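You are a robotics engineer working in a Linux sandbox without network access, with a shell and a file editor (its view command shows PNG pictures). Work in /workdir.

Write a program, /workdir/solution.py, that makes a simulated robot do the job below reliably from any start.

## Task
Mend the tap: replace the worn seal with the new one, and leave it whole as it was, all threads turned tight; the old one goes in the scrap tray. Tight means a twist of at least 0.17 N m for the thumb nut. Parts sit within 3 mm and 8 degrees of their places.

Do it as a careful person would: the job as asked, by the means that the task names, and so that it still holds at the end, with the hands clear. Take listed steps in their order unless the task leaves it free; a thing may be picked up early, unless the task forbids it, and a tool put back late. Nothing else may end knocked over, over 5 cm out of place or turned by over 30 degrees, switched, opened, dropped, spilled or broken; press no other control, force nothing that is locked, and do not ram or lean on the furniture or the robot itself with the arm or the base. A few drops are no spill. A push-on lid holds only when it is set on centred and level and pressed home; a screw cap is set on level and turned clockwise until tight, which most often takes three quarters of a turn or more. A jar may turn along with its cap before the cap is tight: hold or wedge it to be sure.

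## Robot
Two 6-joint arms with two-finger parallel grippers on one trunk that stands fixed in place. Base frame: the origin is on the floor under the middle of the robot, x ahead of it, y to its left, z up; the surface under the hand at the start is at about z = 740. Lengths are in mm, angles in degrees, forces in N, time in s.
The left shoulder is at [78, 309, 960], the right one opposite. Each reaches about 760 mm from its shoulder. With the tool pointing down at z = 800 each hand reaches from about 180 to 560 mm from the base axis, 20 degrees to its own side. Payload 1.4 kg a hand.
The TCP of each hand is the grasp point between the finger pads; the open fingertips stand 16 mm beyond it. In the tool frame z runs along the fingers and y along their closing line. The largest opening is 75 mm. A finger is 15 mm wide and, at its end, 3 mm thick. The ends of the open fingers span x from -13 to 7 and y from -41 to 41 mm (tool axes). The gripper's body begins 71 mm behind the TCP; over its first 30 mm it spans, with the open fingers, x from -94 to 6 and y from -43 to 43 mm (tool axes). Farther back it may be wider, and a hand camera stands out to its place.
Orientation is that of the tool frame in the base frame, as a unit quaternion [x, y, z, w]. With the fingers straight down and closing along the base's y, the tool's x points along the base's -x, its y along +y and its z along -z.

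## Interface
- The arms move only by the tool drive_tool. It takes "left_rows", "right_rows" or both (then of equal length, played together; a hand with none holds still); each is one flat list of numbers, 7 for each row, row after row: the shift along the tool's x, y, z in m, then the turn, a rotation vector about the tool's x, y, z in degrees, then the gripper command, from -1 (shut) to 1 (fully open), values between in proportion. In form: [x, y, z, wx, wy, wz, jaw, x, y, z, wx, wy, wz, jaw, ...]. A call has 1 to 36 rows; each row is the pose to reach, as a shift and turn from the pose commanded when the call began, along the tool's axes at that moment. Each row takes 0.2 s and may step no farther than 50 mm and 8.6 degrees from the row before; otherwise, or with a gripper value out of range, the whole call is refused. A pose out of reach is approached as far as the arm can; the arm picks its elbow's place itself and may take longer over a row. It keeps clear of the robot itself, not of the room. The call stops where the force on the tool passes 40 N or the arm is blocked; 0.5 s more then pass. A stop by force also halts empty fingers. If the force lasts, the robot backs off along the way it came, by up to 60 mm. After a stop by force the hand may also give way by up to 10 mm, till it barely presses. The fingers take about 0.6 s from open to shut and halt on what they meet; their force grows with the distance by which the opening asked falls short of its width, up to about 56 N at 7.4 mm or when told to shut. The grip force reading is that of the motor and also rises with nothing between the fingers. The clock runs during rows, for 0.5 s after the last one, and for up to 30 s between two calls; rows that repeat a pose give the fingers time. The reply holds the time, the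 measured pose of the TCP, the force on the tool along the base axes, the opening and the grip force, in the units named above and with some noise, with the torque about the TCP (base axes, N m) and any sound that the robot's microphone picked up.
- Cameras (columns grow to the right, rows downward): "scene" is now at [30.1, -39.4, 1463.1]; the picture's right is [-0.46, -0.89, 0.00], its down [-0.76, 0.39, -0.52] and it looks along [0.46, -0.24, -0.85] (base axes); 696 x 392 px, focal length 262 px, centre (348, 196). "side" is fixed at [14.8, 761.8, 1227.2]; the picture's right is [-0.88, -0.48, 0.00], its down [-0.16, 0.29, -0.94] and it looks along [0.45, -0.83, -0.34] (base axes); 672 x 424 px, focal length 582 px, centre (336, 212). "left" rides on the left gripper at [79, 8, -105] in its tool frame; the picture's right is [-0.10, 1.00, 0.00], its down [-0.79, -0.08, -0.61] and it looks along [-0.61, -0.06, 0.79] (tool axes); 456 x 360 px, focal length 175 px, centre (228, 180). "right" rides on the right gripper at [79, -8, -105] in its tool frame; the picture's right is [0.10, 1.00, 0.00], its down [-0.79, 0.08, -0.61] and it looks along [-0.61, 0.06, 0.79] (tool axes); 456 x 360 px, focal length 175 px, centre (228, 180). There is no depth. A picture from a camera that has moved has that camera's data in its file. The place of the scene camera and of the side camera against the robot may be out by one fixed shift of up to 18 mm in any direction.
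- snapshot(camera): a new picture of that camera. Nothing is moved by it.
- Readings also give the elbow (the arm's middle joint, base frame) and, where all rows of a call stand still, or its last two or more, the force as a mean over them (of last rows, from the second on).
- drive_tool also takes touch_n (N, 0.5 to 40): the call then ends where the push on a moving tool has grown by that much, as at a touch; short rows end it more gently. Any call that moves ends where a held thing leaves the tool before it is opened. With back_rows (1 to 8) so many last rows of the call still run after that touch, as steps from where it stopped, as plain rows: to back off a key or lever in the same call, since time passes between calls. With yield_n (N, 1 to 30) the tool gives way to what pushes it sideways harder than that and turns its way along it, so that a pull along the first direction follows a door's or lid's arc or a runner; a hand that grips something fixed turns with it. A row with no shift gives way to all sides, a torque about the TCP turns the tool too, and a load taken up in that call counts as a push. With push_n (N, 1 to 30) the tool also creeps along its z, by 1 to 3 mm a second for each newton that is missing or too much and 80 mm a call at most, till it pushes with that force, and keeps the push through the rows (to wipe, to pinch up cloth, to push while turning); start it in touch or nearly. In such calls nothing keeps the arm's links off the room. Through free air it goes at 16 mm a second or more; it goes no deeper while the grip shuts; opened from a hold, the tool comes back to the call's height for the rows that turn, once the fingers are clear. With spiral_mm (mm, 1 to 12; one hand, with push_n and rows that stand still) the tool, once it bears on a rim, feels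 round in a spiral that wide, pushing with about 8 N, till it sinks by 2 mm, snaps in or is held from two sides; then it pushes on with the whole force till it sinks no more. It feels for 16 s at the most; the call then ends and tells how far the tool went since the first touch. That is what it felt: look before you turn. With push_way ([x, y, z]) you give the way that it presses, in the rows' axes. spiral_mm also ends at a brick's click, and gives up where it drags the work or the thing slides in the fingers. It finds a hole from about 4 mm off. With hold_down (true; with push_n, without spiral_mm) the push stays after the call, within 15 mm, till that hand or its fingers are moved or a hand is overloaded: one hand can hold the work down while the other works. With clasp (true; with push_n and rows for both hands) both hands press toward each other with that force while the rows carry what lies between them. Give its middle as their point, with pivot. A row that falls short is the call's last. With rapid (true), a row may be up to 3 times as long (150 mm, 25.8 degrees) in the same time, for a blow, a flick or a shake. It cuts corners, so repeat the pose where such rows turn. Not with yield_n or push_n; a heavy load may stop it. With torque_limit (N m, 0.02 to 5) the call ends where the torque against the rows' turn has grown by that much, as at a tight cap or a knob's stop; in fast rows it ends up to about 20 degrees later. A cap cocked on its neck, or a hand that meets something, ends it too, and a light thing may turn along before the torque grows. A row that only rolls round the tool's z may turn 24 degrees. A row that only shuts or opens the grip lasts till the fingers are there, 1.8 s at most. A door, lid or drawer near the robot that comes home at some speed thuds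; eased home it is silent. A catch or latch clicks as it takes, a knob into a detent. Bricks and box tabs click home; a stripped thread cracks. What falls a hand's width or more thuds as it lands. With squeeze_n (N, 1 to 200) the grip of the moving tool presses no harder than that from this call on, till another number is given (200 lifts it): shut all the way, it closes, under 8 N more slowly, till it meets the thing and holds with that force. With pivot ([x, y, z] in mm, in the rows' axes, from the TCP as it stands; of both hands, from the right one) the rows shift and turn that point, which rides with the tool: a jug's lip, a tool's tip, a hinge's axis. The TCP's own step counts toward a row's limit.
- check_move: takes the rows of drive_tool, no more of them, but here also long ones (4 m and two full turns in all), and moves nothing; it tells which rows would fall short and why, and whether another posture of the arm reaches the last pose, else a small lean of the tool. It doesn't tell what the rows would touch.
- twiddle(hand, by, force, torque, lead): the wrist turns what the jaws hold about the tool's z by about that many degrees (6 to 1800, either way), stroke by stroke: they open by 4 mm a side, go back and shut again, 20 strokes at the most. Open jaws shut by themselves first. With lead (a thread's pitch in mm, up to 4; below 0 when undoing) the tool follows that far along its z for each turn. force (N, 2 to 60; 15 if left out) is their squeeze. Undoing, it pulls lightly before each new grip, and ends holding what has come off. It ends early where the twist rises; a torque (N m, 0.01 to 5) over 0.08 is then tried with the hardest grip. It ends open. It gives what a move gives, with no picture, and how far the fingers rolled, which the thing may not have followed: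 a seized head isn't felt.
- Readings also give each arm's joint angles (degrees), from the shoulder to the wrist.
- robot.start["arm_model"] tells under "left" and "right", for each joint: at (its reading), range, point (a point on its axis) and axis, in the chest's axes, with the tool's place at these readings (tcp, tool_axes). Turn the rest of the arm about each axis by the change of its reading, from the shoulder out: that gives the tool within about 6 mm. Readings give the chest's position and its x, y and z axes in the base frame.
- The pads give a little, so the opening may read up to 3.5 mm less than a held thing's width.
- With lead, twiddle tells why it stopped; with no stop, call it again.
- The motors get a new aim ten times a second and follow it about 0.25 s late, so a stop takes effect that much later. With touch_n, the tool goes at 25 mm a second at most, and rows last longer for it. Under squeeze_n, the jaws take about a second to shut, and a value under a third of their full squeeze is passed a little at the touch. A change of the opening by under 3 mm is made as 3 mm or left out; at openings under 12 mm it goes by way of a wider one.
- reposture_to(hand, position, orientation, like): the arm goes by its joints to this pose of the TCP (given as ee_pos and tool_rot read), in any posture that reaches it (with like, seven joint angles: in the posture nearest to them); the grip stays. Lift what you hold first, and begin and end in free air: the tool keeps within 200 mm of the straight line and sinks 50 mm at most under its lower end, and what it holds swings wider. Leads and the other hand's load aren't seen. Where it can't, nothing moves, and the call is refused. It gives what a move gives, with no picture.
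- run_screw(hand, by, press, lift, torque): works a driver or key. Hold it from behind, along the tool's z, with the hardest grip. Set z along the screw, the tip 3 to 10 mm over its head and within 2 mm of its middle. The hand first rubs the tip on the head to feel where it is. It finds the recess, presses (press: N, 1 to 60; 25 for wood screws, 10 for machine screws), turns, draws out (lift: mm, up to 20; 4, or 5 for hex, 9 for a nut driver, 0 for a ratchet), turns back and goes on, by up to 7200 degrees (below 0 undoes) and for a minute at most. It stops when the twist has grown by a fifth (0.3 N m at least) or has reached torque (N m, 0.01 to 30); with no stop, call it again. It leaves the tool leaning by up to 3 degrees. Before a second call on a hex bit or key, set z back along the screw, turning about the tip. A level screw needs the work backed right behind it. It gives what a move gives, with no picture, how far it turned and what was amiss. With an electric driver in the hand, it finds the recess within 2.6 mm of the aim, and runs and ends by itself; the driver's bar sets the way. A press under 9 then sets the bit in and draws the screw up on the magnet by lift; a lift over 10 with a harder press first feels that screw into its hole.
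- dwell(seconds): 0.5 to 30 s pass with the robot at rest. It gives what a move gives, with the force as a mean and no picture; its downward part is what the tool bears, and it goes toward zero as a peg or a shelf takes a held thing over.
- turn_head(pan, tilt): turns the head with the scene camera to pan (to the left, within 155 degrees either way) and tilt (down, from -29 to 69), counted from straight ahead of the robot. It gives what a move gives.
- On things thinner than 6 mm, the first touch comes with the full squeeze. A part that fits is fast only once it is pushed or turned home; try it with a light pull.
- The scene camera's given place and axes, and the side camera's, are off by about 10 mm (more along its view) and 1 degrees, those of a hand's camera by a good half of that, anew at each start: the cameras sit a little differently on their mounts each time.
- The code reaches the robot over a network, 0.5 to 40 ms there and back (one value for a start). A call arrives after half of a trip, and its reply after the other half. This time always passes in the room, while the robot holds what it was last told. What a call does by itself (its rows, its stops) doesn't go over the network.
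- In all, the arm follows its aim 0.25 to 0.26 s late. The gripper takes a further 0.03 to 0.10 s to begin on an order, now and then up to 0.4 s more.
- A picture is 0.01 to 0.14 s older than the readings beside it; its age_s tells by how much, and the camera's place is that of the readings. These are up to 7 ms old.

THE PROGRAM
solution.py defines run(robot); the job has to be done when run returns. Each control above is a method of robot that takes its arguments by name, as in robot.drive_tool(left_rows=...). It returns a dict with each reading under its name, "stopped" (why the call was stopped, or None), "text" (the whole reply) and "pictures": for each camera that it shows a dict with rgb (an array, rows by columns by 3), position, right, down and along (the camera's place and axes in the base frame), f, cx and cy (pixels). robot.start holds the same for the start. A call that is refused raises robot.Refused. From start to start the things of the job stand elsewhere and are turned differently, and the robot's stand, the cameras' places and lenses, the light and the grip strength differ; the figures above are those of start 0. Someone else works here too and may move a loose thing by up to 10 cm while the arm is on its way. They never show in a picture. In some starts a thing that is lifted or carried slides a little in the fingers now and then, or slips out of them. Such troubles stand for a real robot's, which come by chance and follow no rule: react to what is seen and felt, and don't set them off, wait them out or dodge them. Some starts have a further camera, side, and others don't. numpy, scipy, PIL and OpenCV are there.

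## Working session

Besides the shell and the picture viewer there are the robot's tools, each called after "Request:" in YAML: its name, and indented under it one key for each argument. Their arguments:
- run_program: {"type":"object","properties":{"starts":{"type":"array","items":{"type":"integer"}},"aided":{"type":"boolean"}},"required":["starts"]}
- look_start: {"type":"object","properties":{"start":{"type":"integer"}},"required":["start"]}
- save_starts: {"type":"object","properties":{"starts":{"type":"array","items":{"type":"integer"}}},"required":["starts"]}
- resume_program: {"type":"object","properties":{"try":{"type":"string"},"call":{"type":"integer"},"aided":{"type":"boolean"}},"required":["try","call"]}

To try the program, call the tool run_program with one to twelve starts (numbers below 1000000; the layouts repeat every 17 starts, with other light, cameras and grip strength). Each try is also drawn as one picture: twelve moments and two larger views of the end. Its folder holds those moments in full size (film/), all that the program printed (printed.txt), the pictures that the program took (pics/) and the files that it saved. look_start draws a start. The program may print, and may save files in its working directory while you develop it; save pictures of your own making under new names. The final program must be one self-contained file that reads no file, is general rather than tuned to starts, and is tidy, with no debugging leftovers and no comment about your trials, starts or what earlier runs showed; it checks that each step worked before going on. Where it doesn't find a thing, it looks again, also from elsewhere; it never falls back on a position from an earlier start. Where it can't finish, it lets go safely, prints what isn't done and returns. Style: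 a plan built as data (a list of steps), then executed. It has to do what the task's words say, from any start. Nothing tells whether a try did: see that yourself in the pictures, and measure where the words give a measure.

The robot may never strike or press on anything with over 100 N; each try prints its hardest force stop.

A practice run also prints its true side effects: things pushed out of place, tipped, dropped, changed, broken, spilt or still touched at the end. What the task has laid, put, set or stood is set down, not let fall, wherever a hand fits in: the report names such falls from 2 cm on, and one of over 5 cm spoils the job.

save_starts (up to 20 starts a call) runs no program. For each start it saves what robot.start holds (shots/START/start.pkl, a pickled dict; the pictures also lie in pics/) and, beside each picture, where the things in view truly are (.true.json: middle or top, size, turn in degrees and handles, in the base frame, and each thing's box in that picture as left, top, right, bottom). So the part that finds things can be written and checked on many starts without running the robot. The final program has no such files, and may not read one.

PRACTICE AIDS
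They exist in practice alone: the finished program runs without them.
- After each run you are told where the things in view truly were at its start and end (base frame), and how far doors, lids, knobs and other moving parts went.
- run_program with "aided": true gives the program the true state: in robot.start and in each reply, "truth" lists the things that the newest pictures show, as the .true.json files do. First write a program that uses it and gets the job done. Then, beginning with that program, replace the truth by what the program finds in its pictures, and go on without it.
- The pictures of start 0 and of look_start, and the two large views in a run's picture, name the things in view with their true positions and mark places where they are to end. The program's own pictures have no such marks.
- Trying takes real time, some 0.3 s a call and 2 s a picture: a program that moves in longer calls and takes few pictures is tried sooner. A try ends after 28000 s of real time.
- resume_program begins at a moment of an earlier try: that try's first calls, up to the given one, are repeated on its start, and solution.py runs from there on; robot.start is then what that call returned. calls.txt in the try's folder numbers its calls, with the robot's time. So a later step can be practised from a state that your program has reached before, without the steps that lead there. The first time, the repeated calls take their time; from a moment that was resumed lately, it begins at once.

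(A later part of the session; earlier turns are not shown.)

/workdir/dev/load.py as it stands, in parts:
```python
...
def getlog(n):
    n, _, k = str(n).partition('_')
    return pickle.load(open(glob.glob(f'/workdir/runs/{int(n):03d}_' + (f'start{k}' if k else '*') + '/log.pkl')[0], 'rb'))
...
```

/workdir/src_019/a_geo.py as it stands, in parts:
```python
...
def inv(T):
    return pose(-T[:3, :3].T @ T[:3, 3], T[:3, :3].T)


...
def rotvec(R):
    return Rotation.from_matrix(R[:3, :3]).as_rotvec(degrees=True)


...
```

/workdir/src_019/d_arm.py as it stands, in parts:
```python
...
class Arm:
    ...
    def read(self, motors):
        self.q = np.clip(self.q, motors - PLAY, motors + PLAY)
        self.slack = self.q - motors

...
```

```bash
cd /workdir; awk '/===== 1/{f=1} /===== 2/{f=0} f' runs/020_start17/printed.txt | cut -c1-150 | head -36; echo; awk '/===== 2/{f=1} /===== 3/{f=0} f' runs/020_start26/printed.txt | cut -c1-150 | head -30
```

```text
[17 23s] ===== 1 unscrew left nut real 41
[18 28s]    move l [-76. 164. 169.] miss [ 1.6  1.2 -3.6  0.4  0.3  0. ] F [ 0.4  0.8 -4.7] load 0.0
[19 31s]    move l [ -3.  46. 134.] miss [-1.7  3.1  0.6 -0.  -0.1  0. ] F [ 5.2 -5.3 -0.2] load 0.0
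[20 31s] look#9 l jump [ 0.1 -3.6 -2.5] [(0.9, 62), (0.84, 227)] stand [-2.9  0.3 -0.1]
[20 31s]    left nut [-2.9 46.5 93.5] [-0.  -0.  -0.1] moved [-0.   0.2  0.5] score 0.79 true-est [ 2.9 -0.5 -0.5] yaw 0 tilt 0
[20 31s]    settle True 0 from [-1.7 -0.5  3.7] to [-1.7 -0.5  3.7 -0.2 -0.5 -0.3]
[21 33s]    move l [ -3.  46. 106.] miss [ 0.1 -0.7 -0.9  0.2  0.3 -0.2] F [ 4.3 -4.5  6.4] load 0.0
[22 33s] look#10 l jump [0.7 0.5 0.5] [(0.96, 49), (0.82, 239)] stand [-2.8  0.2 -0.1]
[22 33s]    left nut [-2.8 46.4 93.5] [-0.  -0.  -0.1] moved [-0.   0.1 -0. ] score 0.71 true-est [ 2.8 -0.4 -0.5] yaw 0 tilt 0
[22 33s]    settle True 0 from [ 0.6 -0.2 -0.4] to [ 0.6 -0.2 -0.4  0.2  0.2 -0.1]
[23 36s]    stroke [-1.3 -0.7 -2.2 -0.2  0.3 -0.7] 33.6 0.0 Tz 0.03 z 93.5
[24 36s] look#11 l jump [2.6 4.4 1.3] [(0.94, 85), (0.88, 252)] stand [-2.6  0.3 -0.1]
[24 36s]    left nut [-2.7 46.3 93.5] [ 0.  -0.  -0.1] moved [-0.2 -0.  -0. ] score 0.5 true-est [ 2.7 -0.3 -0.5] yaw 0 tilt 0
[25 36s] look#12 l jump [0.4 0.2 0.1] [(1.0, 86), (0.89, 256)] stand [-2.3  0.5 -0.1]
[25 36s]    left nut [-2.4 46.4 93.4] [ 0.  -0.  -0.1] moved [-0.1 -0.  -0.1] score 0.62 true-est [ 2.4 -0.4 -0.4] yaw 0 tilt 0
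[31 44s]    settle False 6 from [ 1.3  3.7 -0.7] to [ 1.   1.5  1.6  0.2  0.2 -0.4]
[32 46s]    stroke [-0.5  0.1  2.6 -0.5  0.5  0.3] 23.3 56.1 Tz -0.08 z 93.4
[33 51s]    stroke [ 2.8  0.2  1.5 -0.3 -0.4  0.6] 23.1 55.8 Tz -0.09 z 93.6
[34 56s]    stroke [ 3.   0.1  1.  -0.3 -0.3  0.6] 23.1 55.8 Tz -0.05 z 93.9
[35 61s]    stroke [ 3.2  0.8  0.2 -0.  -0.4  0.5] 23.3 55.8 Tz -0.08 z 94.1
[36 66s]    stroke [ 2.   0.6 -0.4 -0.1 -0.1  0.5] 23.3 55.9 Tz -0.13 z 94.4
[37 71s]    stroke [ 2.2  0.8 -0.6 -0.1 -0.1  0.5] 23.3 55.9 Tz -0.09 z 94.6
[38 76s]    stroke [ 2.8  0.2 -0.3 -0.3 -0.4  0.5] 23.1 55.8 Tz -0.08 z 94.9
[39 79s]    stroke [-2.3 -5.3 -2.3 -0.8  1.  -0.7] 34.2 0.1 Tz 0.07 z 95.1
[40 79s] look#13 l jump [2.8 1.4 0.8] [(0.99, 83), (0.78, 256)] stand [-2.3  0.5  0.1]
[40 79s]    left nut [-2.5 46.5 95. ] [-0.  -0.   0.1] moved [-0.2 -0.  -0.1] score 0.6 true-est [ 0.5 -1.5  0. ] yaw -89 tilt 0
[44 84s]    settle True 4 from [ 0.6 -3.9 -1.3] to [ 0.6  0.7  0.9  0.3  0.8 -2.5]
[45 87s]    stroke [0.7 1.7 1.7 0.2 0.3 0.5] 23.1 55.4 Tz -0.12 z 95.0
[46 92s]    stroke [-1.8 -0.3 -0.6 -0.1  0.8  0.3] 23.1 56.2 Tz -0.11 z 95.2
[47 97s]    stroke [-3.7 -0.5 -1.4 -0.1  1.   0.4] 23.3 56.4 Tz -0.12 z 95.5
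[48 102s]    stroke [-5.4 -1.2 -2.4 -0.3  1.3  0.2] 23.3 56.1 Tz -0.08 z 95.7
[49 107s]    stroke [-5.5 -1.2 -1.2 -0.3  1.3  0.2] 23.3 56.1 Tz -0.1 z 96.0
[50 112s]    stroke [-4.2 -1.2 -2.3 -0.3  0.9  0.3] 23.3 56.0 Tz -0.1 z 96.2
[51 117s]    stroke [-4.2 -1.8 -1.8 -0.4  1.  -0. ] 23.3 55.9 Tz -0.12 z 96.5
[52 120s]    stroke [-3.8 -2.6 -4.2 -0.4  1.  -0.5] 34.2 0.1 Tz 0.04 z 96.7
[53 120s] look#14 l jump [1.6 2.4 0.9] [(1.0, 83), (0.89, 264)] stand [-5.5 -0.   4.8]

[81 194s] ===== 2 unscrew right nut real 463
[82 195s]    move l [-93. 179.  41.] miss [-0.2  0.  -1.1 -0.  -0.   0. ] F [-0.8 -0.7 -3.9] load 0.0
[83 198s]    move l [-207.  281.  219.] miss [-2.1 -0.4 -0.8  0.1 -0.1  0. ] F [ 1.1 -1.2 -3.8] load 0.0
[84 203s]    move r [ -1. -46. 134.] miss [ 0.6  0.2  0.5 -0.1 -0.2 -0.4] F [-12.   -7.8  -1.5] load 0.0
[85 203s] look#18 r jump [-5.7 -3.  -3.2] [(0.96, 100), (0.93, 220)] stand [-0.9 -0.2  0. ]
[85 203s]    right nut [ -1.  -46.2  93.3] [-0. -0.  0.] moved [-0.1  0.   0.3] score 0.98 true-est [ 1.   0.2 -0.3] yaw 0 tilt 0
[87 206s]    settle True 2 from [-5.2 -2.8  3.1] to [-0.4 -0.3 -3.6  0.2  0.4  0.6]
[88 207s]    move r [ -1. -46. 107.] miss [ 0.3  0.1  2.2  0.5 -0.3  0.2] F [-0.9 -2.6  1.6] load 0.0
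[89 207s] look#19 r jump [ 1.3  0.4 -0.8] [(1.0, 83), (0.85, 300)] stand [-0.9 -0.1  0.1]
[89 207s]    right nut [ -1.  -46.1  93.6] [ 0.  -0.   0.1] moved [-0.1  0.   0.3] score 0.9 true-est [ 1.   0.1 -0.6] yaw 0 tilt 0
[92 211s]    settle True 3 from [1.6 0.4 1.1] to [-0.  -0.6  0.6  0.3 -0.   0.2]
[93 214s]    stroke [ 0.6 -2.6  0.3 -0.3  0.  -0.1] 33.6 0.8 Tz 0.08 z 93.6
[94 214s] look#20 r jump [-2.4  7.6 -1. ] [(0.95, 38), (0.9, 176)] stand [-0.9 -0.2  0. ]
[94 214s]    right nut [ -0.9 -46.1  93.5] [-0. -0.  0.] moved [-0.   0.  -0.1] score 0.9 true-est [ 0.9  0.1 -0.5] yaw 0 tilt 0
[97 218s]    settle True 3 from [-1.8  5.  -0.7] to [-0.5  0.9 -0.9  0.1 -0.3  1.2]
[98 221s]    stroke [-0.7 -3.4 -2.4 -1.4  0.  -0.7] 23.2 53.1 Tz -0.13 z 93.5
[99 226s]    stroke [ 0.9  0.7  7.  -0.2 -0.5 -0.2] 22.9 53.1 Tz -0.09 z 93.8
[100 227s]    move r [  0. -45. 128.] miss [  0.5  -0.1 -10.9  -0.6  -0.3   0.3] F [-10.   -3.9 -13.8] load 0.4
   STOPPED 101 stopped in row 5 (right hand): the held thing left the tool; the commanded pose is now the measured one
   TEXT 101 stopped in row 5 (right hand): the held thing left the tool; the commanded pose is now the measured one
unscrew right nut: the right hand was stopped: stopped in row 5 (right hand): the held thing left the tool; the commanded pose is now the measured one
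[102 230s]    grip 42.3 42.3 0.1 shift [1.  0.5 1.7]
[103 232s]    grip 34.0 33.9 0.1 shift [ 0.6 -0.2  0.7]
[103 232s] RECOVERED the right hand was stopped: stopped in row 5 (right hand): the held thing left the tool; the commanded pose is now the measured o
[104 233s]    move r [ -1. -46. 135.] miss [ 2.2 -0.2  7.2 -0.1 -0.8 -0.5] F [-4.7 -1.9  1.3] load 0.0
[105 233s] look#21 r jump [-0.1  2.7  1.8] [(1.0, 94), (0.93, 233)] stand [-0.8 -0.1  0. ]
[105 233s]    right nut [ -0.9 -46.1  93.7] [-0. -0.  0.] moved [-0.1  0.  -0.4] score 0.96 true-est [ 0.9  0.1 -0.7] yaw 161 tilt 0
[107 236s]    settle True 2 from [ 1.9  2.4 15.4] to [-0.5 -0.2 -1.8 -0.2 -0.  -0.5]
[108 237s]    move r [ -1. -46. 107.] miss [-0.2  1.8  0.6  0.2 -0.2  0.1] F [1.7 1.3 2.2] load 0.0
[109 237s] look#22 r jump [ 1.2  0.2 -1.3] [(1.0, 82), (0.85, 285)] stand [-0.8 -0.1  0.1]
```

```bash
cd /workdir; awk '/===== 5/{f=1} f' runs/020_start17/printed.txt | cut -c1-160 | head -52
```

```text
[253 530s] ===== 5 scrap worn seal real 1001
[253 530s] PLAN worn seal ('right', 'yaw', 60, 'tilt', 20, 'goal', array([  -2.59, -268.13,    4.  ]), -59, 'hand yaw', -3)
[254 533s]    move l [ 13. 130.  63.] miss [-0.  -0.   1.6 -0.1 -0.1 -0. ] F [-2.4  0.8 -4.3] load 0.0
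[255 537s]    move l [-178.  431.  221.] miss [ 1.2 -2.4 -1.3 -0.5 -0.6 -0.6] F [-1.5 -2.1 -4.3] load 0.0
[256 542s]    move r [-4. -5. 86.] miss [ 1.3  0.2 -0.   0.   0.  -0. ] F [0.9 0.1 2.6] load 0.0
[257 542s] look#57 r jump [ 0.3 -7.3 -2.1] [(0.96, 92), (0.92, 412)] stand [-4.5 -5.6  5. ]
[257 542s]    worn seal [-4.4 -5.6 46.1] [ 0. -0.  5.] moved [ 0.1 -0.   0.1] score 0.86 true-est [-0.6  1.6 -0.1] yaw 5 tilt 0
[258 544s]    move r [-5. -6. 72.] miss [ 0.5 -0.3  0.7 -0.  -0.1 -0. ] F [-0.2  1.2  2.2] load 0.0
[259 544s] look#58 r jump [ 0.3  1.  -0.2] [(1.0, 83), (0.88, 422)] stand [-4.7 -5.5  5.1]
[259 544s]    worn seal [-4.7 -5.5 46. ] [-0.  -0.   5.1] moved [-0.2 -0.  -0. ] score 0.9 true-est [-0.3  1.5 -0. ] yaw 5 tilt 0
[259 544s]    settle True 0 from [1.1 0.6 0.5] to [ 1.1  0.6  0.5  0.  -0.1  0. ]
[260 545s]    move r [-5. -6. 65.] miss [ 1.5  0.5  2.2  0.4 -0.4  0.1] F [1.5 0.6 3.5] load 0.0
[261 545s] look#59 r jump [ 0.2  1.  -0.3] [(1.0, 81), (0.89, 410)] stand [-4.8 -5.5  5.1]
[261 545s]    worn seal [-4.9 -5.5 46.1] [-0.  -0.   5.1] moved [-0.  0.  0.] score 0.96 true-est [-0.1  1.5 -0.1] yaw 5 tilt 0
[262 546s]    settle True 1 from [0.7 0.8 1.8] to [-0.5  0.1 -0.3 -0.   0.3  0.1]
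[265 550s]    settle False 3 from [0.7 0.7 3.7] to [ 0.2  0.2  1.3  0.  -0.   0.3]
[266 551s]    grip 0 34.4 37.7 shift [-0.  0. -0.]
[267 551s] look#60 r jump [ 0.4  0.3 -0.4] [(1.0, 81), (0.9, 367)] stand [-4.8 -5.3  5.1]
[267 551s]    worn seal [-4.8 -5.3 46. ] [0. 0. 5.] moved [-0.4 -0.1 -0. ] score 0.9 true-est [-0.2  1.3 -0. ] yaw 5 tilt 0
[268 553s]    move r [-5. -6. 74.] miss [-1.7 -0.9 -3.9 -0.3  0.5 -0. ] F [-1.6  0.1 -5.2] load 0
[269 555s]    move r [-5. -6. 78.] miss [-1.3 -0.7 -2.9 -0.3  0.5 -0. ] F [-1.3 -0.3 -4.5] load 0
[270 557s]    move r [ -6.  -6. 135.] miss [ 0.3  0.2 -0.6 -0.1  0.1  0. ] F [ 0.9  1.2 -3.7] load 0
[271 561s]    move r [  -3. -268.   65.] miss [-1.2 -1.6 -2.4  0.2 -0.2 -0.5] F [2.5 0.7 2. ] load 0
[272 561s] look#61 r jump [3.7 3.8 1.4] [(1.0, 56), (0.96, 77)] stand [-4.8 -4.3  5.1]
[272 561s]    tray [  -3.5 -265.9    1. ] [-0.  -0.  -0.3] moved [-0.9  2.2  1. ] score 0.77 true-est [ 3.5  0.9 -1. ] yaw 0 tilt 0
[273 561s] look#62 r jump [ 0.8 -0.2  0.2] [(1.0, 56), (0.99, 78)] stand [-4.7 -3.6  5.1]
[273 561s]    worn seal [   1.3 -265.8   48.6] [  0.5   1.4 -59.3] moved [0.5 0.1 0.4] score 0.74 true-est [ 0.6  0.9 -0.6] yaw -59 tilt 1
[273 561s]    worn seal [   2.6 -265.8   47.7] [  0.6   1.1 -59.3] moved [ 1.8  0.1 -0.5] score 0.77 true-est [-0.7  0.9  0.3] yaw -59 tilt 1
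[274 563s]    move r [  -5. -266.   40.] miss [ 1.1 -0.9  1.1  0.   0.2  0.2] F [ 1.1 -0.2  2.4] load 0
[275 563s] look#63 r jump [ 0.  -0.2 -0.5] [(1.0, 52), (0.97, 67)] stand [-4.6 -3.4  5.1]
[275 563s]    worn seal [  -2.3 -267.    25.4] [ -0.2   0.5 -58. ] moved [ 0.2  0.  -0.3] score 0.68 true-est [-0.8  1.   0.6] yaw -58 tilt 1
[275 563s]    worn seal [  -0.8 -267.    24.5] [  0.1   0.  -58. ] moved [ 1.6  0.  -1.2] score 0.7 true-est [-2.2  1.   1.5] yaw -58 tilt 1
[276 565s]    move r [  -5. -266.   26.] miss [-0.7 -1.5  1.9  0.  -0.2 -0.2] F [ 1.1 -0.6  3. ] load 0
[277 567s]    move r [  -5. -266.   18.] miss [-0.4 -1.5  1.9  0.  -0.2 -0.1] F [ 1.6 -1.7  3.1] load 0.0
[278 568s]    grip 52 52.5 0.0 shift [0. 0. 0.]
[279 570s]    move r [  -5. -268.   34.] miss [ 1.2 -0.1  1.8 -0.  -0.5  0. ] F [ 0.1 -0.3 -3.2] load 0.0
[280 570s] look#64 r jump [0.8 0.  0.5] [(1.0, 50), (0.95, 62)] stand [-4.5 -3.6  5.1]
[280 570s]    worn seal [  -6.1 -269.     6. ] [ -0.   -0.  -58.5] moved [-2.3 -1.6 -0.1] score 0.51 true-est [ 2.1  3.  -2. ] yaw -58 tilt 0
[280 570s] SEARCH worn seal False 0.0 
scrap worn seal: the worn seal is not where it was
[281 571s]    grip 74.8 74.8 0.1 shift [1.6 0.9 2.7]
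[282 572s]    grip 52.5 52.5 0.0 shift [-0.2  0.  -0.1]
[283 576s]    move r [  -3. -268.  160.] miss [-1.1  0.1  1.5 -0.  -0.1 -0. ] F [ 1.   0.8 -4.3] load 0.0
[284 577s]    move l [-178.  430.  221.] miss [-0.7  0.9 -0.2  0.3  0.3 -0. ] F [-5.6 -1.3 -4.6] load 0.0
[285 580s]    move r [-192. -330.  221.] miss [ 0.1  0.   1.9 -0.2 -0.3  0.3] F [4.4 0.3 2.7] load 0.0
[287 581s] overview [471.38 -48.66 756.61] [-0.32  2.07 -0.7 ]
[287 581s] SEARCH worn seal False 0.0 
[288 585s]    move l [-60. 110. 170.] miss [0.5 1.6 0.1 0.3 0.  0.3] F [-7.9  6.1 -3.4] load 0.0
[289 585s] look#66 l jump [-1.  -0.1  2.8] [(0.99, 122), (0.83, 402)] stand [-4.6 -5.1  5.1]
[289 585s] SEARCH worn seal False 0.0 
[289 585s]    worn seal [-4.6 -5.1 44.8] [-0.  -0.   5.1] moved [-0.1 -0.  -1.2] score 0.0 true-est [   0.6 -260.9  -40.8] yaw -58 tilt 0
[289 585s]    worn seal [  -5.1 -263.8    5. ] [ 0.  -0.  -0.3] moved [-1.6  2.1 -0.1] score 0.58 true-est [ 1.1 -2.2 -1. ] yaw -58 tilt 0
```

```bash
cd /workdir; awk '/===== 6/{f=1} f' runs/020_start24/printed.txt | cut -c1-160 | head -64
```

```text
[223 485s] ===== 6 mount new seal real 838
[223 485s] PLAN new seal ('left', 'yaw', -13, 'tilt', 20, 'goal', array([-0.2 , -0.04, 46.  ]), -42, 'hand yaw', -55)
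[224 487s]    move r [  -2. -266.   56.] miss [ 1.1  0.1  1.   0.  -0.4 -0. ] F [-0.8 -0.3 -4.4] load 0.0
[225 490s]    move r [-125. -377.  218.] miss [ 0.5  0.9  0.7 -0.  -0.3 -0. ] F [-0.5  2.8 -3.9] load 0.0
[226 494s]    move l [ 17. 216.  40.] miss [-2.4  0.7 -1.6  0.1  0.2  0. ] F [1.3 0.6 3.2] load 0.0
[227 494s] look#56 l jump [1.  0.9 0.3] [(1.0, 68), (0.82, 200)] stand [-0.1 -0.   0.2]
[227 494s]    new seal [ 19.1 215.2  -0.1] [-0. -0.  0.] moved [ 1.2 -0.2 -0.1] score 0.97 true-est [-0.1 -1.2  0.1] yaw 53 tilt 0
[228 495s]    move l [ 18. 215.  26.] miss [ 0.6  0.6  0.7  0.1 -0.2  0.1] F [0.2 0.5 3.9] load 0.0
[229 495s] look#57 l jump [ 0.6  0.  -0.3] [(1.0, 62), (0.86, 155)] stand [-0.  -0.   0.2]
[229 495s]    new seal [ 19.4 215.2  -0.2] [-0. -0. -0.] moved [ 0.3 -0.  -0.1] score 0.97 true-est [-0.4 -1.2  0.2] yaw 53 tilt 0
[229 495s]    settle True 0 from [0.9 0.6 0.5] to [ 0.9  0.6  0.5  0.  -0.2  0.1]
[230 497s]    move l [ 19. 215.  19.] miss [ 0.9  0.6  0.4  0.  -0.1  0.1] F [0.6 0.4 4.1] load 0.0
[231 497s] look#58 l jump [ 0.1 -0.1 -0.5] [(0.93, 61), (0.84, 141)] stand [ 0.  -0.1  0.2]
[231 497s]    new seal [ 19.5 215.2  -0.2] [ 0. -0. -0.] moved [ 0.1  0.1 -0. ] score 0.9 true-est [-0.5 -1.2  0.2] yaw 53 tilt 0
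[233 499s]    settle True 2 from [-1.1  1.   0. ] to [ 0.6  0.3  0.4 -0.1  0.2  0.5]
[236 503s]    settle False 3 from [ 2.5 -0.2  4.3] to [ 0.2  0.5 -0.6  0.   0.3  0.2]
[237 505s]    grip 0 35.1 35.9 shift [0.2 0.1 0.1]
[238 505s] look#59 l jump [ 0.4 -0.1 -0.2] [(1.0, 48), (0.75, 132)] stand [ 0.1 -0.1  0.2]
[238 505s]    new seal [ 19.8 215.7  -0.2] [-0.1 -0.7 -0. ] moved [-0.3 -0.  -0. ] score 0.98 true-est [-0.7 -0.7  0.2] yaw 53 tilt 0
[239 507s]    move l [ 20. 216.  34.] miss [ 2.4 -0.5  1.3 -0.1 -0.4  0. ] F [-0.4 -0.1 -4. ] load 0
[240 509s]    move l [ 20. 216.  38.] miss [ 2.5 -0.6  2.5 -0.1 -0.5  0. ] F [-1.2  0.  -5. ] load 0
[241 509s] look#60 l jump [ 0.1 -0.1  0.1] [(1.0, 68), (0.82, 181)] stand [ 0.2 -0.2  0.2]
[241 509s]    new seal [ 22.6 215.   26.2] [-0.2 -1.2 -0. ] moved [ 0.1 -0.  -0.2] score 0.98 true-est [-0.5 -1.   0.8] yaw 53 tilt 1
[242 511s]    move l [ 22. 215. 131.] miss [ 1.7 -0.4  1.6 -0.1 -0.5  0. ] F [ 0.  -0.4 -2.9] load 0
[243 515s]    move l [-0.  0. 77.] miss [-2.1  0.5 -1.1  0.2  0.1 -0.3] F [-0.6  0.4  2.4] load 0
[244 515s] look#61 l jump [-0.7  0.7 -1.8] [(0.99, 90), (0.9, 378)] stand [ 0.  -0.2  0.1]
[244 515s]    new seal [-3.   1.  59.6] [  0.6   0.4 -42.6] moved [-0.  -0.1 -0.1] score 0.94 true-est [-0.1  1.   0.4] yaw 10 tilt 1
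[250 522s]    settle False 6 from [-3.8  2.1  7.1] to [ 0.4 -0.6  0.   0.5  0.3  3.4]
[251 522s] look#62 l jump [-0.5 -0.4 -0.4] [(1.0, 81), (0.89, 358)] stand [-0.1 -0.2 -0. ]
[251 522s]    new seal [ 0.8 -2.2 52. ] [  0.2   0.  -39. ] moved [ 0.  -0.1 -0.1] score 0.94 true-est [0.2 1.2 0. ] yaw 14 tilt 1
[257 529s]    settle False 6 from [ 0.1 -1.1 -0.4] to [-0.6  0.4  0.1  1.1  0.  -1.6]
[258 529s] look#63 l jump [ 0.4  0.5 -0.1] [(1.0, 88), (0.9, 362)] stand [-0.2 -0.2 -0. ]
[258 529s]    new seal [ 0.5 -0.2 52.4] [  1.   -0.1 -44.1] moved [ 0. -0. -0.] score 0.94 true-est [0.5 0.3 0.6] yaw 8 tilt 1
[259 530s]    settle True 1 from [-0.   0.9  0. ] to [ 0.   0.5  0.1  1.2 -0.1 -2.5]
[260 532s]    DIP 11.0 [-1.2  1.  -4.9  0.4  0.5  0. ] F [-4.5  4.5  2.8]
[261 532s] look#64 l jump [ 0.1 -0.2  0.3] [(0.99, 83), (0.87, 392)] stand [-0.3 -0.3 -0. ]
[261 532s]    new seal [-0.8  0.4 47.8] [  1.3   0.7 -45. ] moved [-0.1  0.1 -0.1] score 0.88 true-est [0.8 0.7 0.2] yaw 7 tilt 2
[262 532s] look#65 l jump [-0.  -0.1 -0. ] [(1.0, 83), (0.87, 392)] stand [-0.4 -0.3 -0. ]
[262 532s]    new seal [-1.   0.9 48.4] [  1.4   0.7 -45. ] moved [-0.2  0.5 -0.1] score 0.81 true-est [ 1.   0.3 -0.4] yaw 7 tilt 2
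[262 532s]    new seal [-1.3  1.3 48.5] [  1.7   1.2 -45. ] moved [-0.5  0.9 -0. ] score 0.83 true-est [ 1.2 -0.1 -0.5] yaw 7 tilt 2
[263 534s]    move l [ 1. -1. 68.] miss [-1.3  1.1 -5.3  0.5  0.5 -0. ] F [ 1.2 -0.7 -5.5] load 0
[264 534s] look#66 l jump [-0.2  0.1 -0.4] [(1.0, 83), (0.86, 392)] stand [-0.4 -0.3 -0. ]
[264 534s]    new seal [-1.1  1.  48.4] [  1.5   0.8 -45. ] moved [-0.   0.  -0.1] score 0.87 true-est [ 1.1  0.2 -0.4] yaw 7 tilt 2
[270 541s]    settle False 6 from [-1.2  1.8 -4. ] to [-0.3  0.7  0.6  1.5  0.3 -1.8]
[271 541s] look#67 l jump [0.3 0.  0.2] [(0.99, 89), (0.91, 365)] stand [-0.4 -0.3 -0. ]
[271 541s]    new seal [ 0.2 -0.4 53.3] [  1.    0.1 -44.2] moved [ 0.2 -0.2 -0. ] score 0.93 true-est [ 0.8  0.5 -0.3] yaw 8 tilt 1
[272 542s]    settle True 1 from [0.1 0.5 0.8] to [-0.   0.1  1.   1.2  0.2 -1.3]
[273 544s]    DIP 12.0 [-1.2  1.  -5.3  0.4  0.5  0. ] F [-4.3  3.4  3. ]
[274 544s] look#68 l jump [-0.1  0.1  0. ] [(0.99, 83), (0.89, 384)] stand [-0.4 -0.3 -0. ]
[274 544s]    new seal [-1.5  0.5 48. ] [  1.1   1.  -43.7] moved [-0.1  0.  -0.2] score 0.9 true-est [0.5 0.7 0. ] yaw 9 tilt 2
[275 544s] look#69 l jump [-0.  0.  0.] [(1.0, 83), (0.9, 384)] stand [-0.5 -0.3 -0. ]
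[275 544s]    new seal [-1.7  0.8 48.4] [  1.1   1.  -43.8] moved [-0.1  0.3 -0. ] score 0.89 true-est [ 0.6  0.4 -0.4] yaw 9 tilt 2
[276 545s]    move l [ 0. -1. 68.] miss [-1.4  1.2 -5.1  0.5  0.6  0. ] F [-0.7  1.9 -5.7] load 0
[277 545s] look#70 l jump [-0.1  0.  -0.5] [(1.0, 84), (0.85, 385)] stand [-0.5 -0.4 -0. ]
[277 545s]    new seal [-1.7  0.9 48.6] [  1.2   1.2 -43.7] moved [ 0.   0.  -0.1] score 0.89 true-est [ 0.7  0.3 -0.6] yaw 9 tilt 2
[283 552s]    settle False 6 from [-2.1  2.8 -3.8] to [ 2.9 -2.4  5.8  0.3 -0.1  1.1]
[284 552s] look#71 l jump [ 0.  -0.4  0.1] [(1.0, 85), (0.9, 346)] stand [-0.5 -0.4 -0. ]
[284 552s]    new seal [ 3.4 -5.1 58.3] [  0.   -0.7 -41.4] moved [ 0.2 -0.3 -0.1] score 0.96 true-est [ 0.6  0.  -0.3] yaw 11 tilt 0
[286 555s]    settle True 2 from [ 3.1 -3.1  5.9] to [ 0.1 -0.2 -0.9  1.   0.6  0.6]
[287 555s] look#72 l jump [-0.2  0.1 -0.4] [(1.0, 85), (0.9, 356)] stand [-0.5 -0.5 -0. ]
[287 555s]    new seal [ 0.3 -2.2 51.1] [  0.5   0.4 -41.9] moved [ 0.  -0.2 -0.1] score 0.91 true-est [ 0.7  1.3 -0.1] yaw 11 tilt 1
[287 555s]    settle True 0 from [ 0.  -0.2 -1.4] to [ 0.  -0.2 -1.4  0.9  0.5  0.5]
[288 557s]    DIP 9.6 [-0.5  0.4 -2.3  0.2  0.2  0. ] F [-8.3  5.9  3.4]
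[289 557s] look#73 l jump [ 0.1 -0.1  0.1] [(0.99, 85), (0.9, 364)] stand [-0.5 -0.6 -0. ]
```

```bash
cd /workdir/dev; cat > t12.py <<'EOF'
# true pose of a part relative to the stand after each DIP
from load import *
import re
name = sys.argv[1]
for run in sys.argv[2:]:
    log = getlog(run); n, k = run.split('_'); txt = open(f'/workdir/runs/{int(n):03d}_start{k}/printed.txt').read()
    dips = [(int(m.group(1)), m.group(2)) for m in re.finditer(r'\[(\d+) \d+s\]    DIP (.*)', txt)]
    print('==', run)
    for c, s in dips[:14]:
        e = next(e for e in log if e['n'] == c + 1)
        if name not in e['tag']: continue
        tr = {t['name']: t for t in e['truth']}; d = np.array(tr[name]['centre']) - tr['tap stand']['centre']
        est = inv(e['parts']['stand']) @ e['parts'][name]
        print(c, 'true', d, 'tilt', tr[name]['tilt'], 'est', est[:3, 3].round(1), rotvec(est)[:2].round(1), s[:40])
EOF
python3 t12.py "new seal" 20_24 20_28 20_18; python3 - <<'EOF'
import pickle
log = pickle.load(open('/workdir/runs/020_start24/log.pkl','rb'))
for t in log[64]['truth']: print({k: v for k, v in t.items() if k != 'box'})
EOF
```

```text
== 20_24
260 true [0. 1. 2.] tilt 2 est [-0.4  0.7 47.8] [1.3 0.7] 11.0 [-1.2  1.  -4.9  0.4  0.5  0. ] F [
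273 true [-1.  1.  2.] tilt 2 est [-1.1  0.8 48. ] [1.1 1. ] 12.0 [-1.2  1.  -5.3  0.4  0.5  0. ] F [
288 true [ 1. -1.  3.] tilt 1 est [ 0.4 -1.3 48.8] [0.6 0.6] 9.6 [-0.5  0.4 -2.3  0.2  0.2  0. ] F [-
303 true [0. 1. 2.] tilt 2 est [ 0.2  0.8 47.8] [1.1 0.8] 11.3 [-1.2  0.9 -5.   0.4  0.5 -0. ] F [
335 true [0. 0. 2.] tilt 3 est [-0.9 -0.1 47.2] [0.8 1.9] 12.2 [-1.6  1.3 -6.9  0.5  0.7  0. ] F [
== 20_28
243 true [-1.  1.  2.] tilt 2 est [-0.5  0.8 48. ] [0.2 0.6] 12.3 [-1.4  0.9 -5.6  0.4  0.6 -0. ] F [
275 true [-1.  2.  2.] tilt 2 est [-1.5  1.6 48.5] [0.6 1. ] 11.7 [-1.5  0.9 -5.1  0.4  0.6 -0. ] F [
297 true [0. 1. 2.] tilt 2 est [ 0.4 -0.6 46.7] [-0.1  0.4] 9.7 [-0.9  0.6 -4.1  0.3  0.4 -0. ] F [-
312 true [0. 2. 2.] tilt 2 est [ 1.3  0.2 47.5] [ 0.3 -0.4] 11.7 [-1.6  0.7 -4.8  0.3  0.6 -0. ] F [
338 true [-2.  2.  2.] tilt 2 est [-1.7  1.2 48.1] [0.8 1.2] 12.1 [-1.7  0.9 -5.6  0.4  0.7 -0. ] F [
345 true [0. 1. 2.] tilt 2 est [ 0.6  0.  47.5] [0.8 0.6] 12.1 [-1.8  1.2 -6.6  0.5  0.7 -0. ] F [
377 true [0. 1. 2.] tilt 2 est [-0.3  0.9 48. ] [0.8 0.7] 10.9 [-1.1  0.5 -4.1  0.2  0.4 -0. ] F [
385 true [-1.  0.  2.] tilt 2 est [-0.8 -0.6 47.8] [0.4 0.7] 11.4 [-1.2  0.8 -4.8  0.3  0.5  0. ] F [
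399 true [2. 1. 3.] tilt 1 est [ 2.6 -0.6 48.8] [-0.  -0.7] 10.7 [-0.8  0.5 -2.7  0.2  0.3  0. ] F [
431 true [-4.  3.  3.] tilt 2 est [-3.4  2.  48.3] [0.6 0.3] 12.9 [-1.7  1.2 -6.5  0.5  0.7  0. ] F [
489 true [0. 0. 2.] tilt 2 est [-0.5  0.1 47.3] [1.2 1. ] 10.9 [-1.4  0.8 -5.3  0.3  0.6 -0. ] F [
== 20_18
286 true [0. 1. 2.] tilt 2 est [-0.5  1.8 48.9] [1.2 1.6] 11.4 [-1.3  0.6 -4.6  0.3  0.5  0. ] F [
318 true [0. 1. 2.] tilt 2 est [-0.4  1.7 49. ] [1.3 1.3] 10.0 [-1.   0.5 -3.5  0.2  0.4  0. ] F [
350 true [-1.  1.  2.] tilt 2 est [-1.3  2.3 49.2] [1.8 1.3] 12.2 [-1.9  0.9 -6.3  0.4  0.8  0. ] F [
382 true [2. 1. 3.] tilt 2 est [ 2.4 -0.1 48.7] [ 1.1 -0.5] 10.9 [-0.8  0.4 -3.1  0.2  0.3  0. ] F [
390 true [-2.  2.  2.] tilt 2 est [-1.8  1.7 48.7] [1.1 1.1] 11.3 [-1.2  0.6 -4.7  0.2  0.5 -0. ] F [
422 true [1. 0. 3.] tilt 1 est [ 1.2 -0.3 48.6] [ 0.9 -0.1] 11.2 [-1.3  0.6 -3.8  0.2  0.5  0. ] F [
454 true [-1.  3.  3.] tilt 2 est [-0.6  2.3 48.4] [1.5 0.6] 11.7 [-1.   0.5 -4.7  0.2  0.5  0. ] F [
461 true [-1.  0.  3.] tilt 2 est [-0.4 -0.8 47.9] [ 0.9 -0. ] 11.0 [-0.9  0.4 -3.9  0.2  0.5 -0. ] F [
493 true [0. 2. 2.] tilt 2 est [ 0.5  1.6 48.1] [ 1.7 -0.1] 12.2 [-1.4  0.7 -5.5  0.3  0.6  0. ] F [
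501 true [-2.  2.  3.] tilt 3 est [-1.9  1.7 48.4] [1.3 1.1] 11.4 [-1.3  0.6 -4.9  0.3  0.6  0. ] F [
536 true [0. 1. 2.] tilt 2 est [-0.6  2.3 49.6] [0.9 1.5] 9.7 [-0.8  0.4 -2.9  0.2  0.3  0. ] F [-
567 true [0. 0. 2.] tilt 2 est [-1.6  2.8 49.9] [1.4 1.9] 11.3 [-1.1  0.5 -4.   0.2  0.4  0. ] F [
586 true [-1.  1.  2.] tilt 2 est [-1.1  1.5 48.8] [1.2 1.4] 12.4 [-1.7  0.8 -5.8  0.3  0.7 -0. ] F [
618 true [0. 1. 2.] tilt 2 est [-0.2  1.7 49.2] [1.1 1.4] 11.3 [-1.4  0.6 -4.5  0.3  0.6 -0. ] F [
{'name': 'new seal', 'centre': [422.0, 1.0, 806.0], 'size': [36.0, 36.0, 12.0], 'yaw': -83.0, 'tilt': 2, 'foot_top_z': [800.0, 813.0]}
{'name': 'valve body', 'centre': [451.0, 145.0, 769.0], 'size': [144.0, 58.0, 34.0], 'yaw': 0.0, 'tilt': 0, 'foot_top_z': [752.0, 786.0]}
{'name': 'nozzle flange', 'centre': [467.0, -150.0, 781.0], 'size': [112.0, 46.0, 59.0], 'yaw': -180.0, 'tilt': 0, 'foot_top_z': [752.0, 811.0]}
{'name': 'thumb nut', 'centre': [332.0, 179.0, 760.0], 'size': [25.0, 25.0, 16.0], 'yaw': -129.0, 'tilt': 0, 'foot_top_z': [752.0, 768.0]}
{'name': 'thumb nut', 'centre': [334.0, -180.0, 760.0], 'size': [25.0, 25.0, 16.0], 'yaw': -141.0, 'tilt': 0, 'foot_top_z': [752.0, 768.0]}
{'name': 'worn seal', 'centre': [420.0, -266.0, 762.0], 'size': [36.0, 36.0, 12.0], 'yaw': -141.0, 'tilt': 0, 'foot_top_z': [756.0, 768.0]}
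{'name': 'tap scrap', 'top': [422.0, -265.0, 756.0], 'size': [104.0, 84.0], 'yaw': -90.0}
{'name': 'tap stand', 'centre': [422.0, 0.0, 804.0], 'size': [150.0, 110.0, 104.0], 'yaw': -90.0, 'tilt': 0, 'foot_top_z': [752.0, 856.0]}
{'name': 'green parts board', 'centre': [422.0, 0.0, 746.0], 'size': [700.0, 260.0, 12.0], 'yaw': -90.0, 'tilt': 0, 'foot_top_z': [740.0, 752.0]}
{'name': 'scrap tray', 'centre': [422.0, -265.0, 766.0], 'size': [110.0, 90.0, 28.0], 'yaw': -90.0, 'tilt': 0, 'foot_top_z': [752.0, 780.0]}
{'name': 'tap leaflet', 'centre': [743.0, -63.0, 873.0], 'size': [420.0, 193.0, 265.0], 'yaw': -86.0, 'tilt': 0, 'foot_top_z': [740.0, 1005.0]}
```

```bash
cd /workdir; awk '/===== 6/{f=1} f' runs/020_start24/printed.txt | cut -c1-160 | awk '/^\[33[0-9]/{f=1} f' | grep -v "look#" | head -40
```

```text
[334 601s]    settle False 6 from [ 0.6 -0.7  1.1] to [ 0.7 -0.6  1.3  1.   1.2  0.5]
[335 602s]    DIP 12.2 [-1.6  1.3 -6.9  0.5  0.7  0. ] F [-8.3  6.5  2.4]
[336 602s]    new seal [-1.5 -1.  47.2] [  0.8   1.9 -41.9] moved [-0.1  0.1 -0.1] score 0.92 true-est [1.3 1.1 0.8] yaw 10 tilt 3
[337 604s]    move l [-1. -0. 63.] miss [-0.1 -0.5  0.4  0.5  0.2 -0. ] F [ 8.7 -6.6 -1.3] load 0
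[338 605s]    move l [-1. -0. 59.] miss [-0.3 -0.6  4.   0.3  0.1 -0.3] F [ 7.6 -6.3  0.6] load -1.0
[339 605s]    new seal [-1.4 -0.9 47.4] [  0.3   0.4 -42.7] moved [-0.1 -0.  -0. ] score 0.88 true-est [1.3 1.  0.6] yaw 10 tilt 1
[340 607s]    move l [-1. -0. 59.] miss [-0.9  0.   2.6  0.4  0.3 -0.3] F [ 6.1 -5.   5.2] load -5.0
[341 607s]    new seal [-1.4 -1.1 47.1] [  0.3   0.6 -42.7] moved [-0.   0.  -0.1] score 0.85 true-est [1.4 1.1 0.9] yaw 10 tilt 1
[341 607s]    new seal [-1.3 -1.2 46.9] [  0.4   0.8 -42.7] moved [ 0.  -0.1 -0.3] score 0.82 true-est [1.3 1.3 1.1] yaw 10 tilt 1
[342 608s]    move l [-1. -0. 59.] miss [-1.2  0.4  1.4  0.3  0.1 -0.3] F [ 1.5 -1.7 11.2] load -12.0
[343 608s]    new seal [-1.2 -1.3 47.1] [  0.1   0.1 -42.7] moved [ 0.  -0.   0.1] score 0.79 true-est [1.2 1.3 0.9] yaw 10 tilt 1
[343 608s]    new seal [-1.4 -1.1 47.1] [  0.4   0.5 -42.7] moved [-0.1  0.1  0. ] score 0.79 true-est [1.3 1.2 0.9] yaw 10 tilt 1
[344 610s]    move l [-1. -0. 59.] miss [-3.   1.8 -5.1  0.9  0.9 -0.2] F [-2.9  2.2 26.9] load -20.0
[345 610s]    new seal [-1.  -1.5 45.2] [ -0.1   0.1 -42.7] moved [ 0.1 -0.2  0.3] score 0.77 true-est [1.  1.5 0.8] yaw 9 tilt 0
[345 610s]    new seal [-1.1 -1.3 45.5] [ -0.2  -0.1 -42.7] moved [0.  0.  0.6] score 0.82 true-est [1.1 1.3 0.5] yaw 9 tilt 0
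[346 613s]    grip 52 51.8 0.1 shift [ 2.4 -2.7  7.8]
[347 614s]    move l [ 1. -4. 83.] miss [ 3.1 -2.6  6.7 -0.7 -0.9 -0. ] F [-1.4  0.5 -2.9] load 0.0
[348 614s]    new seal [ 1.1 -4.2 53.2] [  0.   -0.  -42.7] moved [-0.3 -0.  -0.2] score 0.52 true-est [-1.1  4.2 -7.2] yaw 9 tilt 0
mount new seal: the new seal does not go home
[349 616s]    grip 51.8 51.8 0.1 shift [ 0.1 -0.1  0.1]
[350 618s]    move l [  0.  -4. 160.] miss [ 1.4 -1.2  3.2 -0.4 -0.5  0. ] F [-2.1  1.4 -4.1] load 0.0
[351 620s]    grip 52.5 52.5 0.0 shift [ 3.2 -1.4  6.2]
[351 620s] RECOVERED the new seal does not go home
[351 620s] PLAN new seal ('left', 'yaw', -40, 'tilt', 20, 'goal', array([-0.6 , -0.98, 46.  ]), -58, 'hand yaw', -55)
[352 622s]    move l [ 1. -4. 93.] miss [ 2.2 -0.3 -1.7 -0.1 -0.2  0.1] F [-0.1  1.3  2.5] load 0.0
[353 622s]    new seal [ 1.4 -3.8 53.1] [ -0.   -0.  -42.7] moved [-0.3  0.4 -0.3] score 0.5 true-est [-1.4  3.8 -7.1] yaw 9 tilt 0
[354 623s]    move l [ 1. -4. 79.] miss [ 0.9 -1.  -0.  -0.1  0.   0.2] F [ 2.4 -0.6  3.3] load 0.0
[355 623s]    new seal [ 1.6 -4.1 53.2] [  0.   -0.  -42.7] moved [-0.2  0.1 -0.2] score 0.57 true-est [-1.6  4.1 -7.2] yaw 9 tilt 0
[355 623s]    settle True 0 from [ 1.3 -1.1 -0.1] to [ 1.3 -1.1 -0.1 -0.   0.   0.1]
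[356 625s]    move l [ 1. -4. 72.] miss [ 0.7 -0.8  0.7 -0.1 -0.2  0.1] F [ 1.9 -0.3  3.3] load 0.0
[357 625s]    new seal [ 1.6 -4.2 53.2] [  0.    0.  -42.7] moved [-0.1 -0.1  0. ] score 0.0 true-est [-1.6  4.2 -7.2] yaw 9 tilt 0
[357 625s]    settle True 0 from [-0.2  0.1  0.4] to [-0.2  0.1  0.4  0.2  0.2  0.1]
[360 629s]    settle False 3 from [ 0.7 -0.6  4.3] to [ 0.1 -0.1  1.5  0.2  0.2  0. ]
[361 631s]    grip 0 0.0 42.4 shift [ 0.1 -0.1  0.1]
mount new seal: the fingers missed the new seal
[362 632s]    grip 34.0 34.0 0.0 shift [0. 0. 0.]
[363 636s]    move l [  1.  -4. 160.] miss [ 0.9 -0.7  4.5 -0.4 -0.5  0. ] F [ 2.1 -1.2 -2.2] load 0.0
[364 637s]    grip 52.5 52.5 0.0 shift [-0.5  0.1 -0.5]
[364 637s] RECOVERED the fingers missed the new seal
[364 637s] PLAN new seal ('left', 'yaw', -40, 'tilt', 20, 'goal', array([-0.23, -1.12, 46.  ]), -58, 'hand yaw', -55)
```

```bash
cd /workdir; awk '/^\[48[89]/{f=1} /^\[50[3-9]/{f=0} f' runs/020_start28/printed.txt | cut -c1-160 | grep -v "look#" | head -24; echo; awk '/^\[125[6-9]/{f=1} f' runs/020_start18/printed.txt | cut -c1-160 | grep -v "look#" | head -24
```

```text
[488 749s]    settle False 6 from [ 0.5 -0.2 -0.3] to [ 0.7 -0.1  0.   1.3  0.4  2. ]
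[489 750s]    DIP 10.9 [-1.4  0.8 -5.3  0.3  0.6 -0. ] F [-4.9  2.6  3.8]
[490 750s]    new seal [-0.8 -1.  47.1] [  1.1   0.9 -33.8] moved [-0.1  0.1 -0.1] score 0.85 true-est [0.7 1.1 0.9] yaw 249 tilt 2
[490 750s]    new seal [-0.9 -0.8 47.3] [  1.2   1.  -33.8] moved [-0.2  0.2  0. ] score 0.85 true-est [0.8 0.9 0.7] yaw 249 tilt 2
[491 752s]    move l [-1. -0. 64.] miss [ 0.3  0.3 -0.2 -0.1 -0.2  0.6] F [ 5.3 -5.1 -2. ] load 0
[492 753s]    move l [-1. -0. 60.] miss [ 0.1  0.2  3.1 -0.1 -0.2  0.5] F [-1.4 -0.6  6.3] load -1.0
[493 753s]    new seal [-0.8 -0.5 47.5] [  0.1  -0.2 -35.3] moved [ 0.1 -0.   0.1] score 0.7 true-est [0.8 1.5 0.5] yaw 247 tilt 1
[493 753s]    new seal [-0.8 -0.5 47.5] [  0.2  -0.  -35.3] moved [ 0.1 -0.   0. ] score 0.72 true-est [0.8 1.5 0.5] yaw 247 tilt 1
[494 755s]    move l [-1. -0. 60.] miss [-0.2 -0.   3.2  0.  -0.1  0.4] F [-2.5  0.5 13.8] load -5.0
[495 755s]    new seal [-0.8 -0.5 47.4] [  0.2  -0.1 -35.2] moved [0. 0. 0.] score 0.69 true-est [0.8 1.5 0.6] yaw 247 tilt 1
[495 755s]    new seal [-0.9 -0.4 47.5] [  0.2  -0.1 -35.2] moved [-0.   0.1  0.1] score 0.72 true-est [0.9 1.5 0.5] yaw 247 tilt 1
[496 756s]    move l [-1. -0. 60.] miss [-0.4  0.9  1.5  0.3  0.   0.4] F [-2.1 -1.2 22.8] load -12.0
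[497 756s]    new seal [-0.8 -0.5 47.5] [  0.2  -0.1 -35.3] moved [0. 0. 0.] score 0.72 true-est [ 0.8  1.5 -0.5] yaw 247 tilt 1
[497 756s]    new seal [-0.8 -0.5 47.5] [  0.3  -0.  -35.3] moved [ 0. -0. -0.] score 0.72 true-est [ 0.8  1.6 -0.5] yaw 247 tilt 1
[498 758s]    move l [-1. -0. 60.] miss [-2.8  2.  -6.1  0.9  0.8  0.1] F [-4.9  1.2 30.1] load -20.0
[499 758s]    new seal [-0.5 -1.2 45.3] [  0.   -0.4 -35.6] moved [ 0.  -0.3  0.4] score 0.71 true-est [0.5 2.1 0.7] yaw 247 tilt 0
[499 758s]    new seal [-0.7 -0.8 45.8] [ -0.2  -0.7 -35.6] moved [-0.2  0.1  1. ] score 0.74 true-est [0.8 1.7 0.2] yaw 247 tilt 0
[500 761s]    grip 52 51.8 0.1 shift [ 3.6 -3.3  8.9]
[501 762s]    move l [ 3. -3. 84.] miss [ 1.5 -1.3  4.1 -0.3 -0.3 -0. ] F [-1.   0.8 -3.4] load 0.0
[502 762s]    new seal [ 3.  -4.7 54.1] [ -0.   -0.  -35.7] moved [-0.3  0.  -0.1] score 0.28 true-est [-3.   5.7 -8.1] yaw 247 tilt 0
mount new seal: the new seal does not go home

[1256 1586s]    settle True 3 from [-2.5 -0.7  2.7] to [ 0.2 -0.2 -0.7  1.   0.3 -0.7]
[1257 1586s]    new seal [ 0.3 -2.2 51.2] [  0.9   0.3 -57.4] moved [ 0.   0.  -0.1] score 0.87 true-est [ 0.7  3.3 -0.2] yaw 157 tilt 2
[1257 1586s]    settle True 0 from [ 0.  -0.  -1.1] to [ 0.  -0.  -1.1  1.1  0.3 -0.7]
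[1258 1588s]    DIP 9.7 [-1.2  0.6 -4.   0.2  0.5 -0. ] F [-5.7  3.4  3.5]
[1259 1588s]    new seal [-1.  -1.5 47.2] [  1.    0.8 -57.4] moved [ 0.   0.  -0.1] score 0.89 true-est [1.  2.7 0.8] yaw 157 tilt 2
[1260 1589s]    move l [-1. -1. 62.] miss [ 0.6 -0.9  0.7  0.4 -0.2 -0.5] F [ 9.1 -4.6 -2.2] load 0
[1261 1591s]    move l [-1. -1. 58.] miss [ 0.4 -1.1  3.7  0.3 -0.2 -0.5] F [-2.6  0.7  6.4] load -1.0
[1262 1591s]    new seal [-1.  -1.6 47.2] [  0.8   0.5 -57. ] moved [ 0.1  0.  -0. ] score 0.81 true-est [1.  2.7 0.8] yaw 157 tilt 2
[1262 1591s]    new seal [-0.7 -2.1 46.8] [  0.7   0.6 -57. ] moved [ 0.4 -0.5 -0.5] score 0.81 true-est [0.7 3.2 1.2] yaw 157 tilt 2
[1263 1593s]    move l [-2. -1. 58.] miss [ 0.2 -0.3  2.6  0.7  0.2 -0.3] F [ 2.7 -2.1 12.9] load -5.0
[1264 1593s]    new seal [-1.1 -1.7 47. ] [  0.8   0.8 -56.9] moved [-0. -0. -0.] score 0.84 true-est [ 1.   2.8 -0. ] yaw 157 tilt 2
[1264 1593s]    new seal [-0.9 -2.1 46.7] [  0.8   0.9 -56.9] moved [ 0.2 -0.4 -0.4] score 0.84 true-est [0.8 3.3 0.3] yaw 157 tilt 2
[1265 1595s]    move l [-2. -1. 58.] miss [-0.5 -0.3  2.   0.6  0.  -0.1] F [ 3.4 -2.5 13.9] load -12.0
[1266 1595s]    new seal [-1.1 -1.8 47. ] [  0.9   0.5 -56.8] moved [-0.  0.  0.] score 0.76 true-est [ 1.1  2.9 -0. ] yaw 157 tilt 2
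[1266 1595s]    new seal [-0.  -3.3 46.4] [  2.1   2.8 -56.7] moved [ 1.  -1.5 -0.6] score 0.7 true-est [-0.1  4.6  0.6] yaw 157 tilt 2
[1267 1596s]    move l [-2. -0. 58.] miss [-2.3  0.4 -1.7  0.9  0.7  0. ] F [ 1.3 -1.2 23.9] load -20.0
[1268 1596s]    new seal [-0.8 -2.  46.5] [  0.8   0.9 -56.6] moved [0.2 0.  0.2] score 0.86 true-est [0.8 3.1 0.5] yaw 157 tilt 3
[1269 1599s]    grip 52 52.5 0.1 shift [-0.5 -1.6  4.3]
[1270 1600s]    move l [-2. -3. 80.] miss [ 2.1 -1.   4.4 -0.2 -0.4 -0. ] F [-0.2  0.2 -3.2] load 0.0
[1271 1600s]    new seal [-1.2 -3.8 51. ] [ -0.    0.  -56.6] moved [ 0.1 -0.2  0.2] score 0.41 true-est [ 1.2  4.8 -4. ] yaw 157 tilt 3
mount new seal: the new seal does not go home
Traceback (most recent call last):
  File "solution.py", line 1611, in run
    rig.attempt(action, name) if hasattr(rig, 'attempt') else getattr(rig, action)(rig.parts.get(name))
```

```bash
cd /workdir; cat dev/zoom.py; cd dev; python3 zoom.py 20_24 3 420 32 0,0,50 0 61 64 66 55 54 53
```

```text
# zoom.py run cols px halfwidth_mm x,y,z overlay idx...
from load import *
def zoom(e, P, half, px, es=(), label=''):
    pic = topic(e); C = apply(e['view'], P); uv = pic.project(C); r = half * pic.focal / C[2]; k = px / (2 * r)
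    M = np.array([[-k, 0, px / 2 + k * uv[0]], [0, -k, px / 2 + k * uv[1]]])
    im = cv2.warpAffine(pic.rgb, M, (px, px), flags=cv2.INTER_CUBIC)
    for ed, col in zip(es, [(255, 0, 255), (0, 255, 255), (255, 255, 0), (255, 128, 0), (0, 0, 255)] * 3):
        for u in ed['uv']:
            x, y = np.rint(M @ np.r_[u, 1]).astype(int)
            if 0 <= x < px and 0 <= y < px: im[y:y + 2, x:x + 2] = col
    cv2.putText(im, label, (4, 14), cv2.FONT_HERSHEY_SIMPLEX, 0.5, (255, 255, 0), 1)
    return im
if __name__ == '__main__':
    log = getlog(sys.argv[1]); cols, px, half = map(int, sys.argv[2:5]); ov = int(sys.argv[6])
    def at(e): return e['parts'][sys.argv[5]][:3, 3] + (0, 0, 8) if sys.argv[5] in e['parts'] else np.array(sys.argv[5].split(','), float)
    grid([zoom(e, at(e), half, px, overlay(e) if ov else [], f"{i} n{e['n']} {e['tag']}") for i in map(int, sys.argv[7:]) for e in [log[i]]], cols)
```

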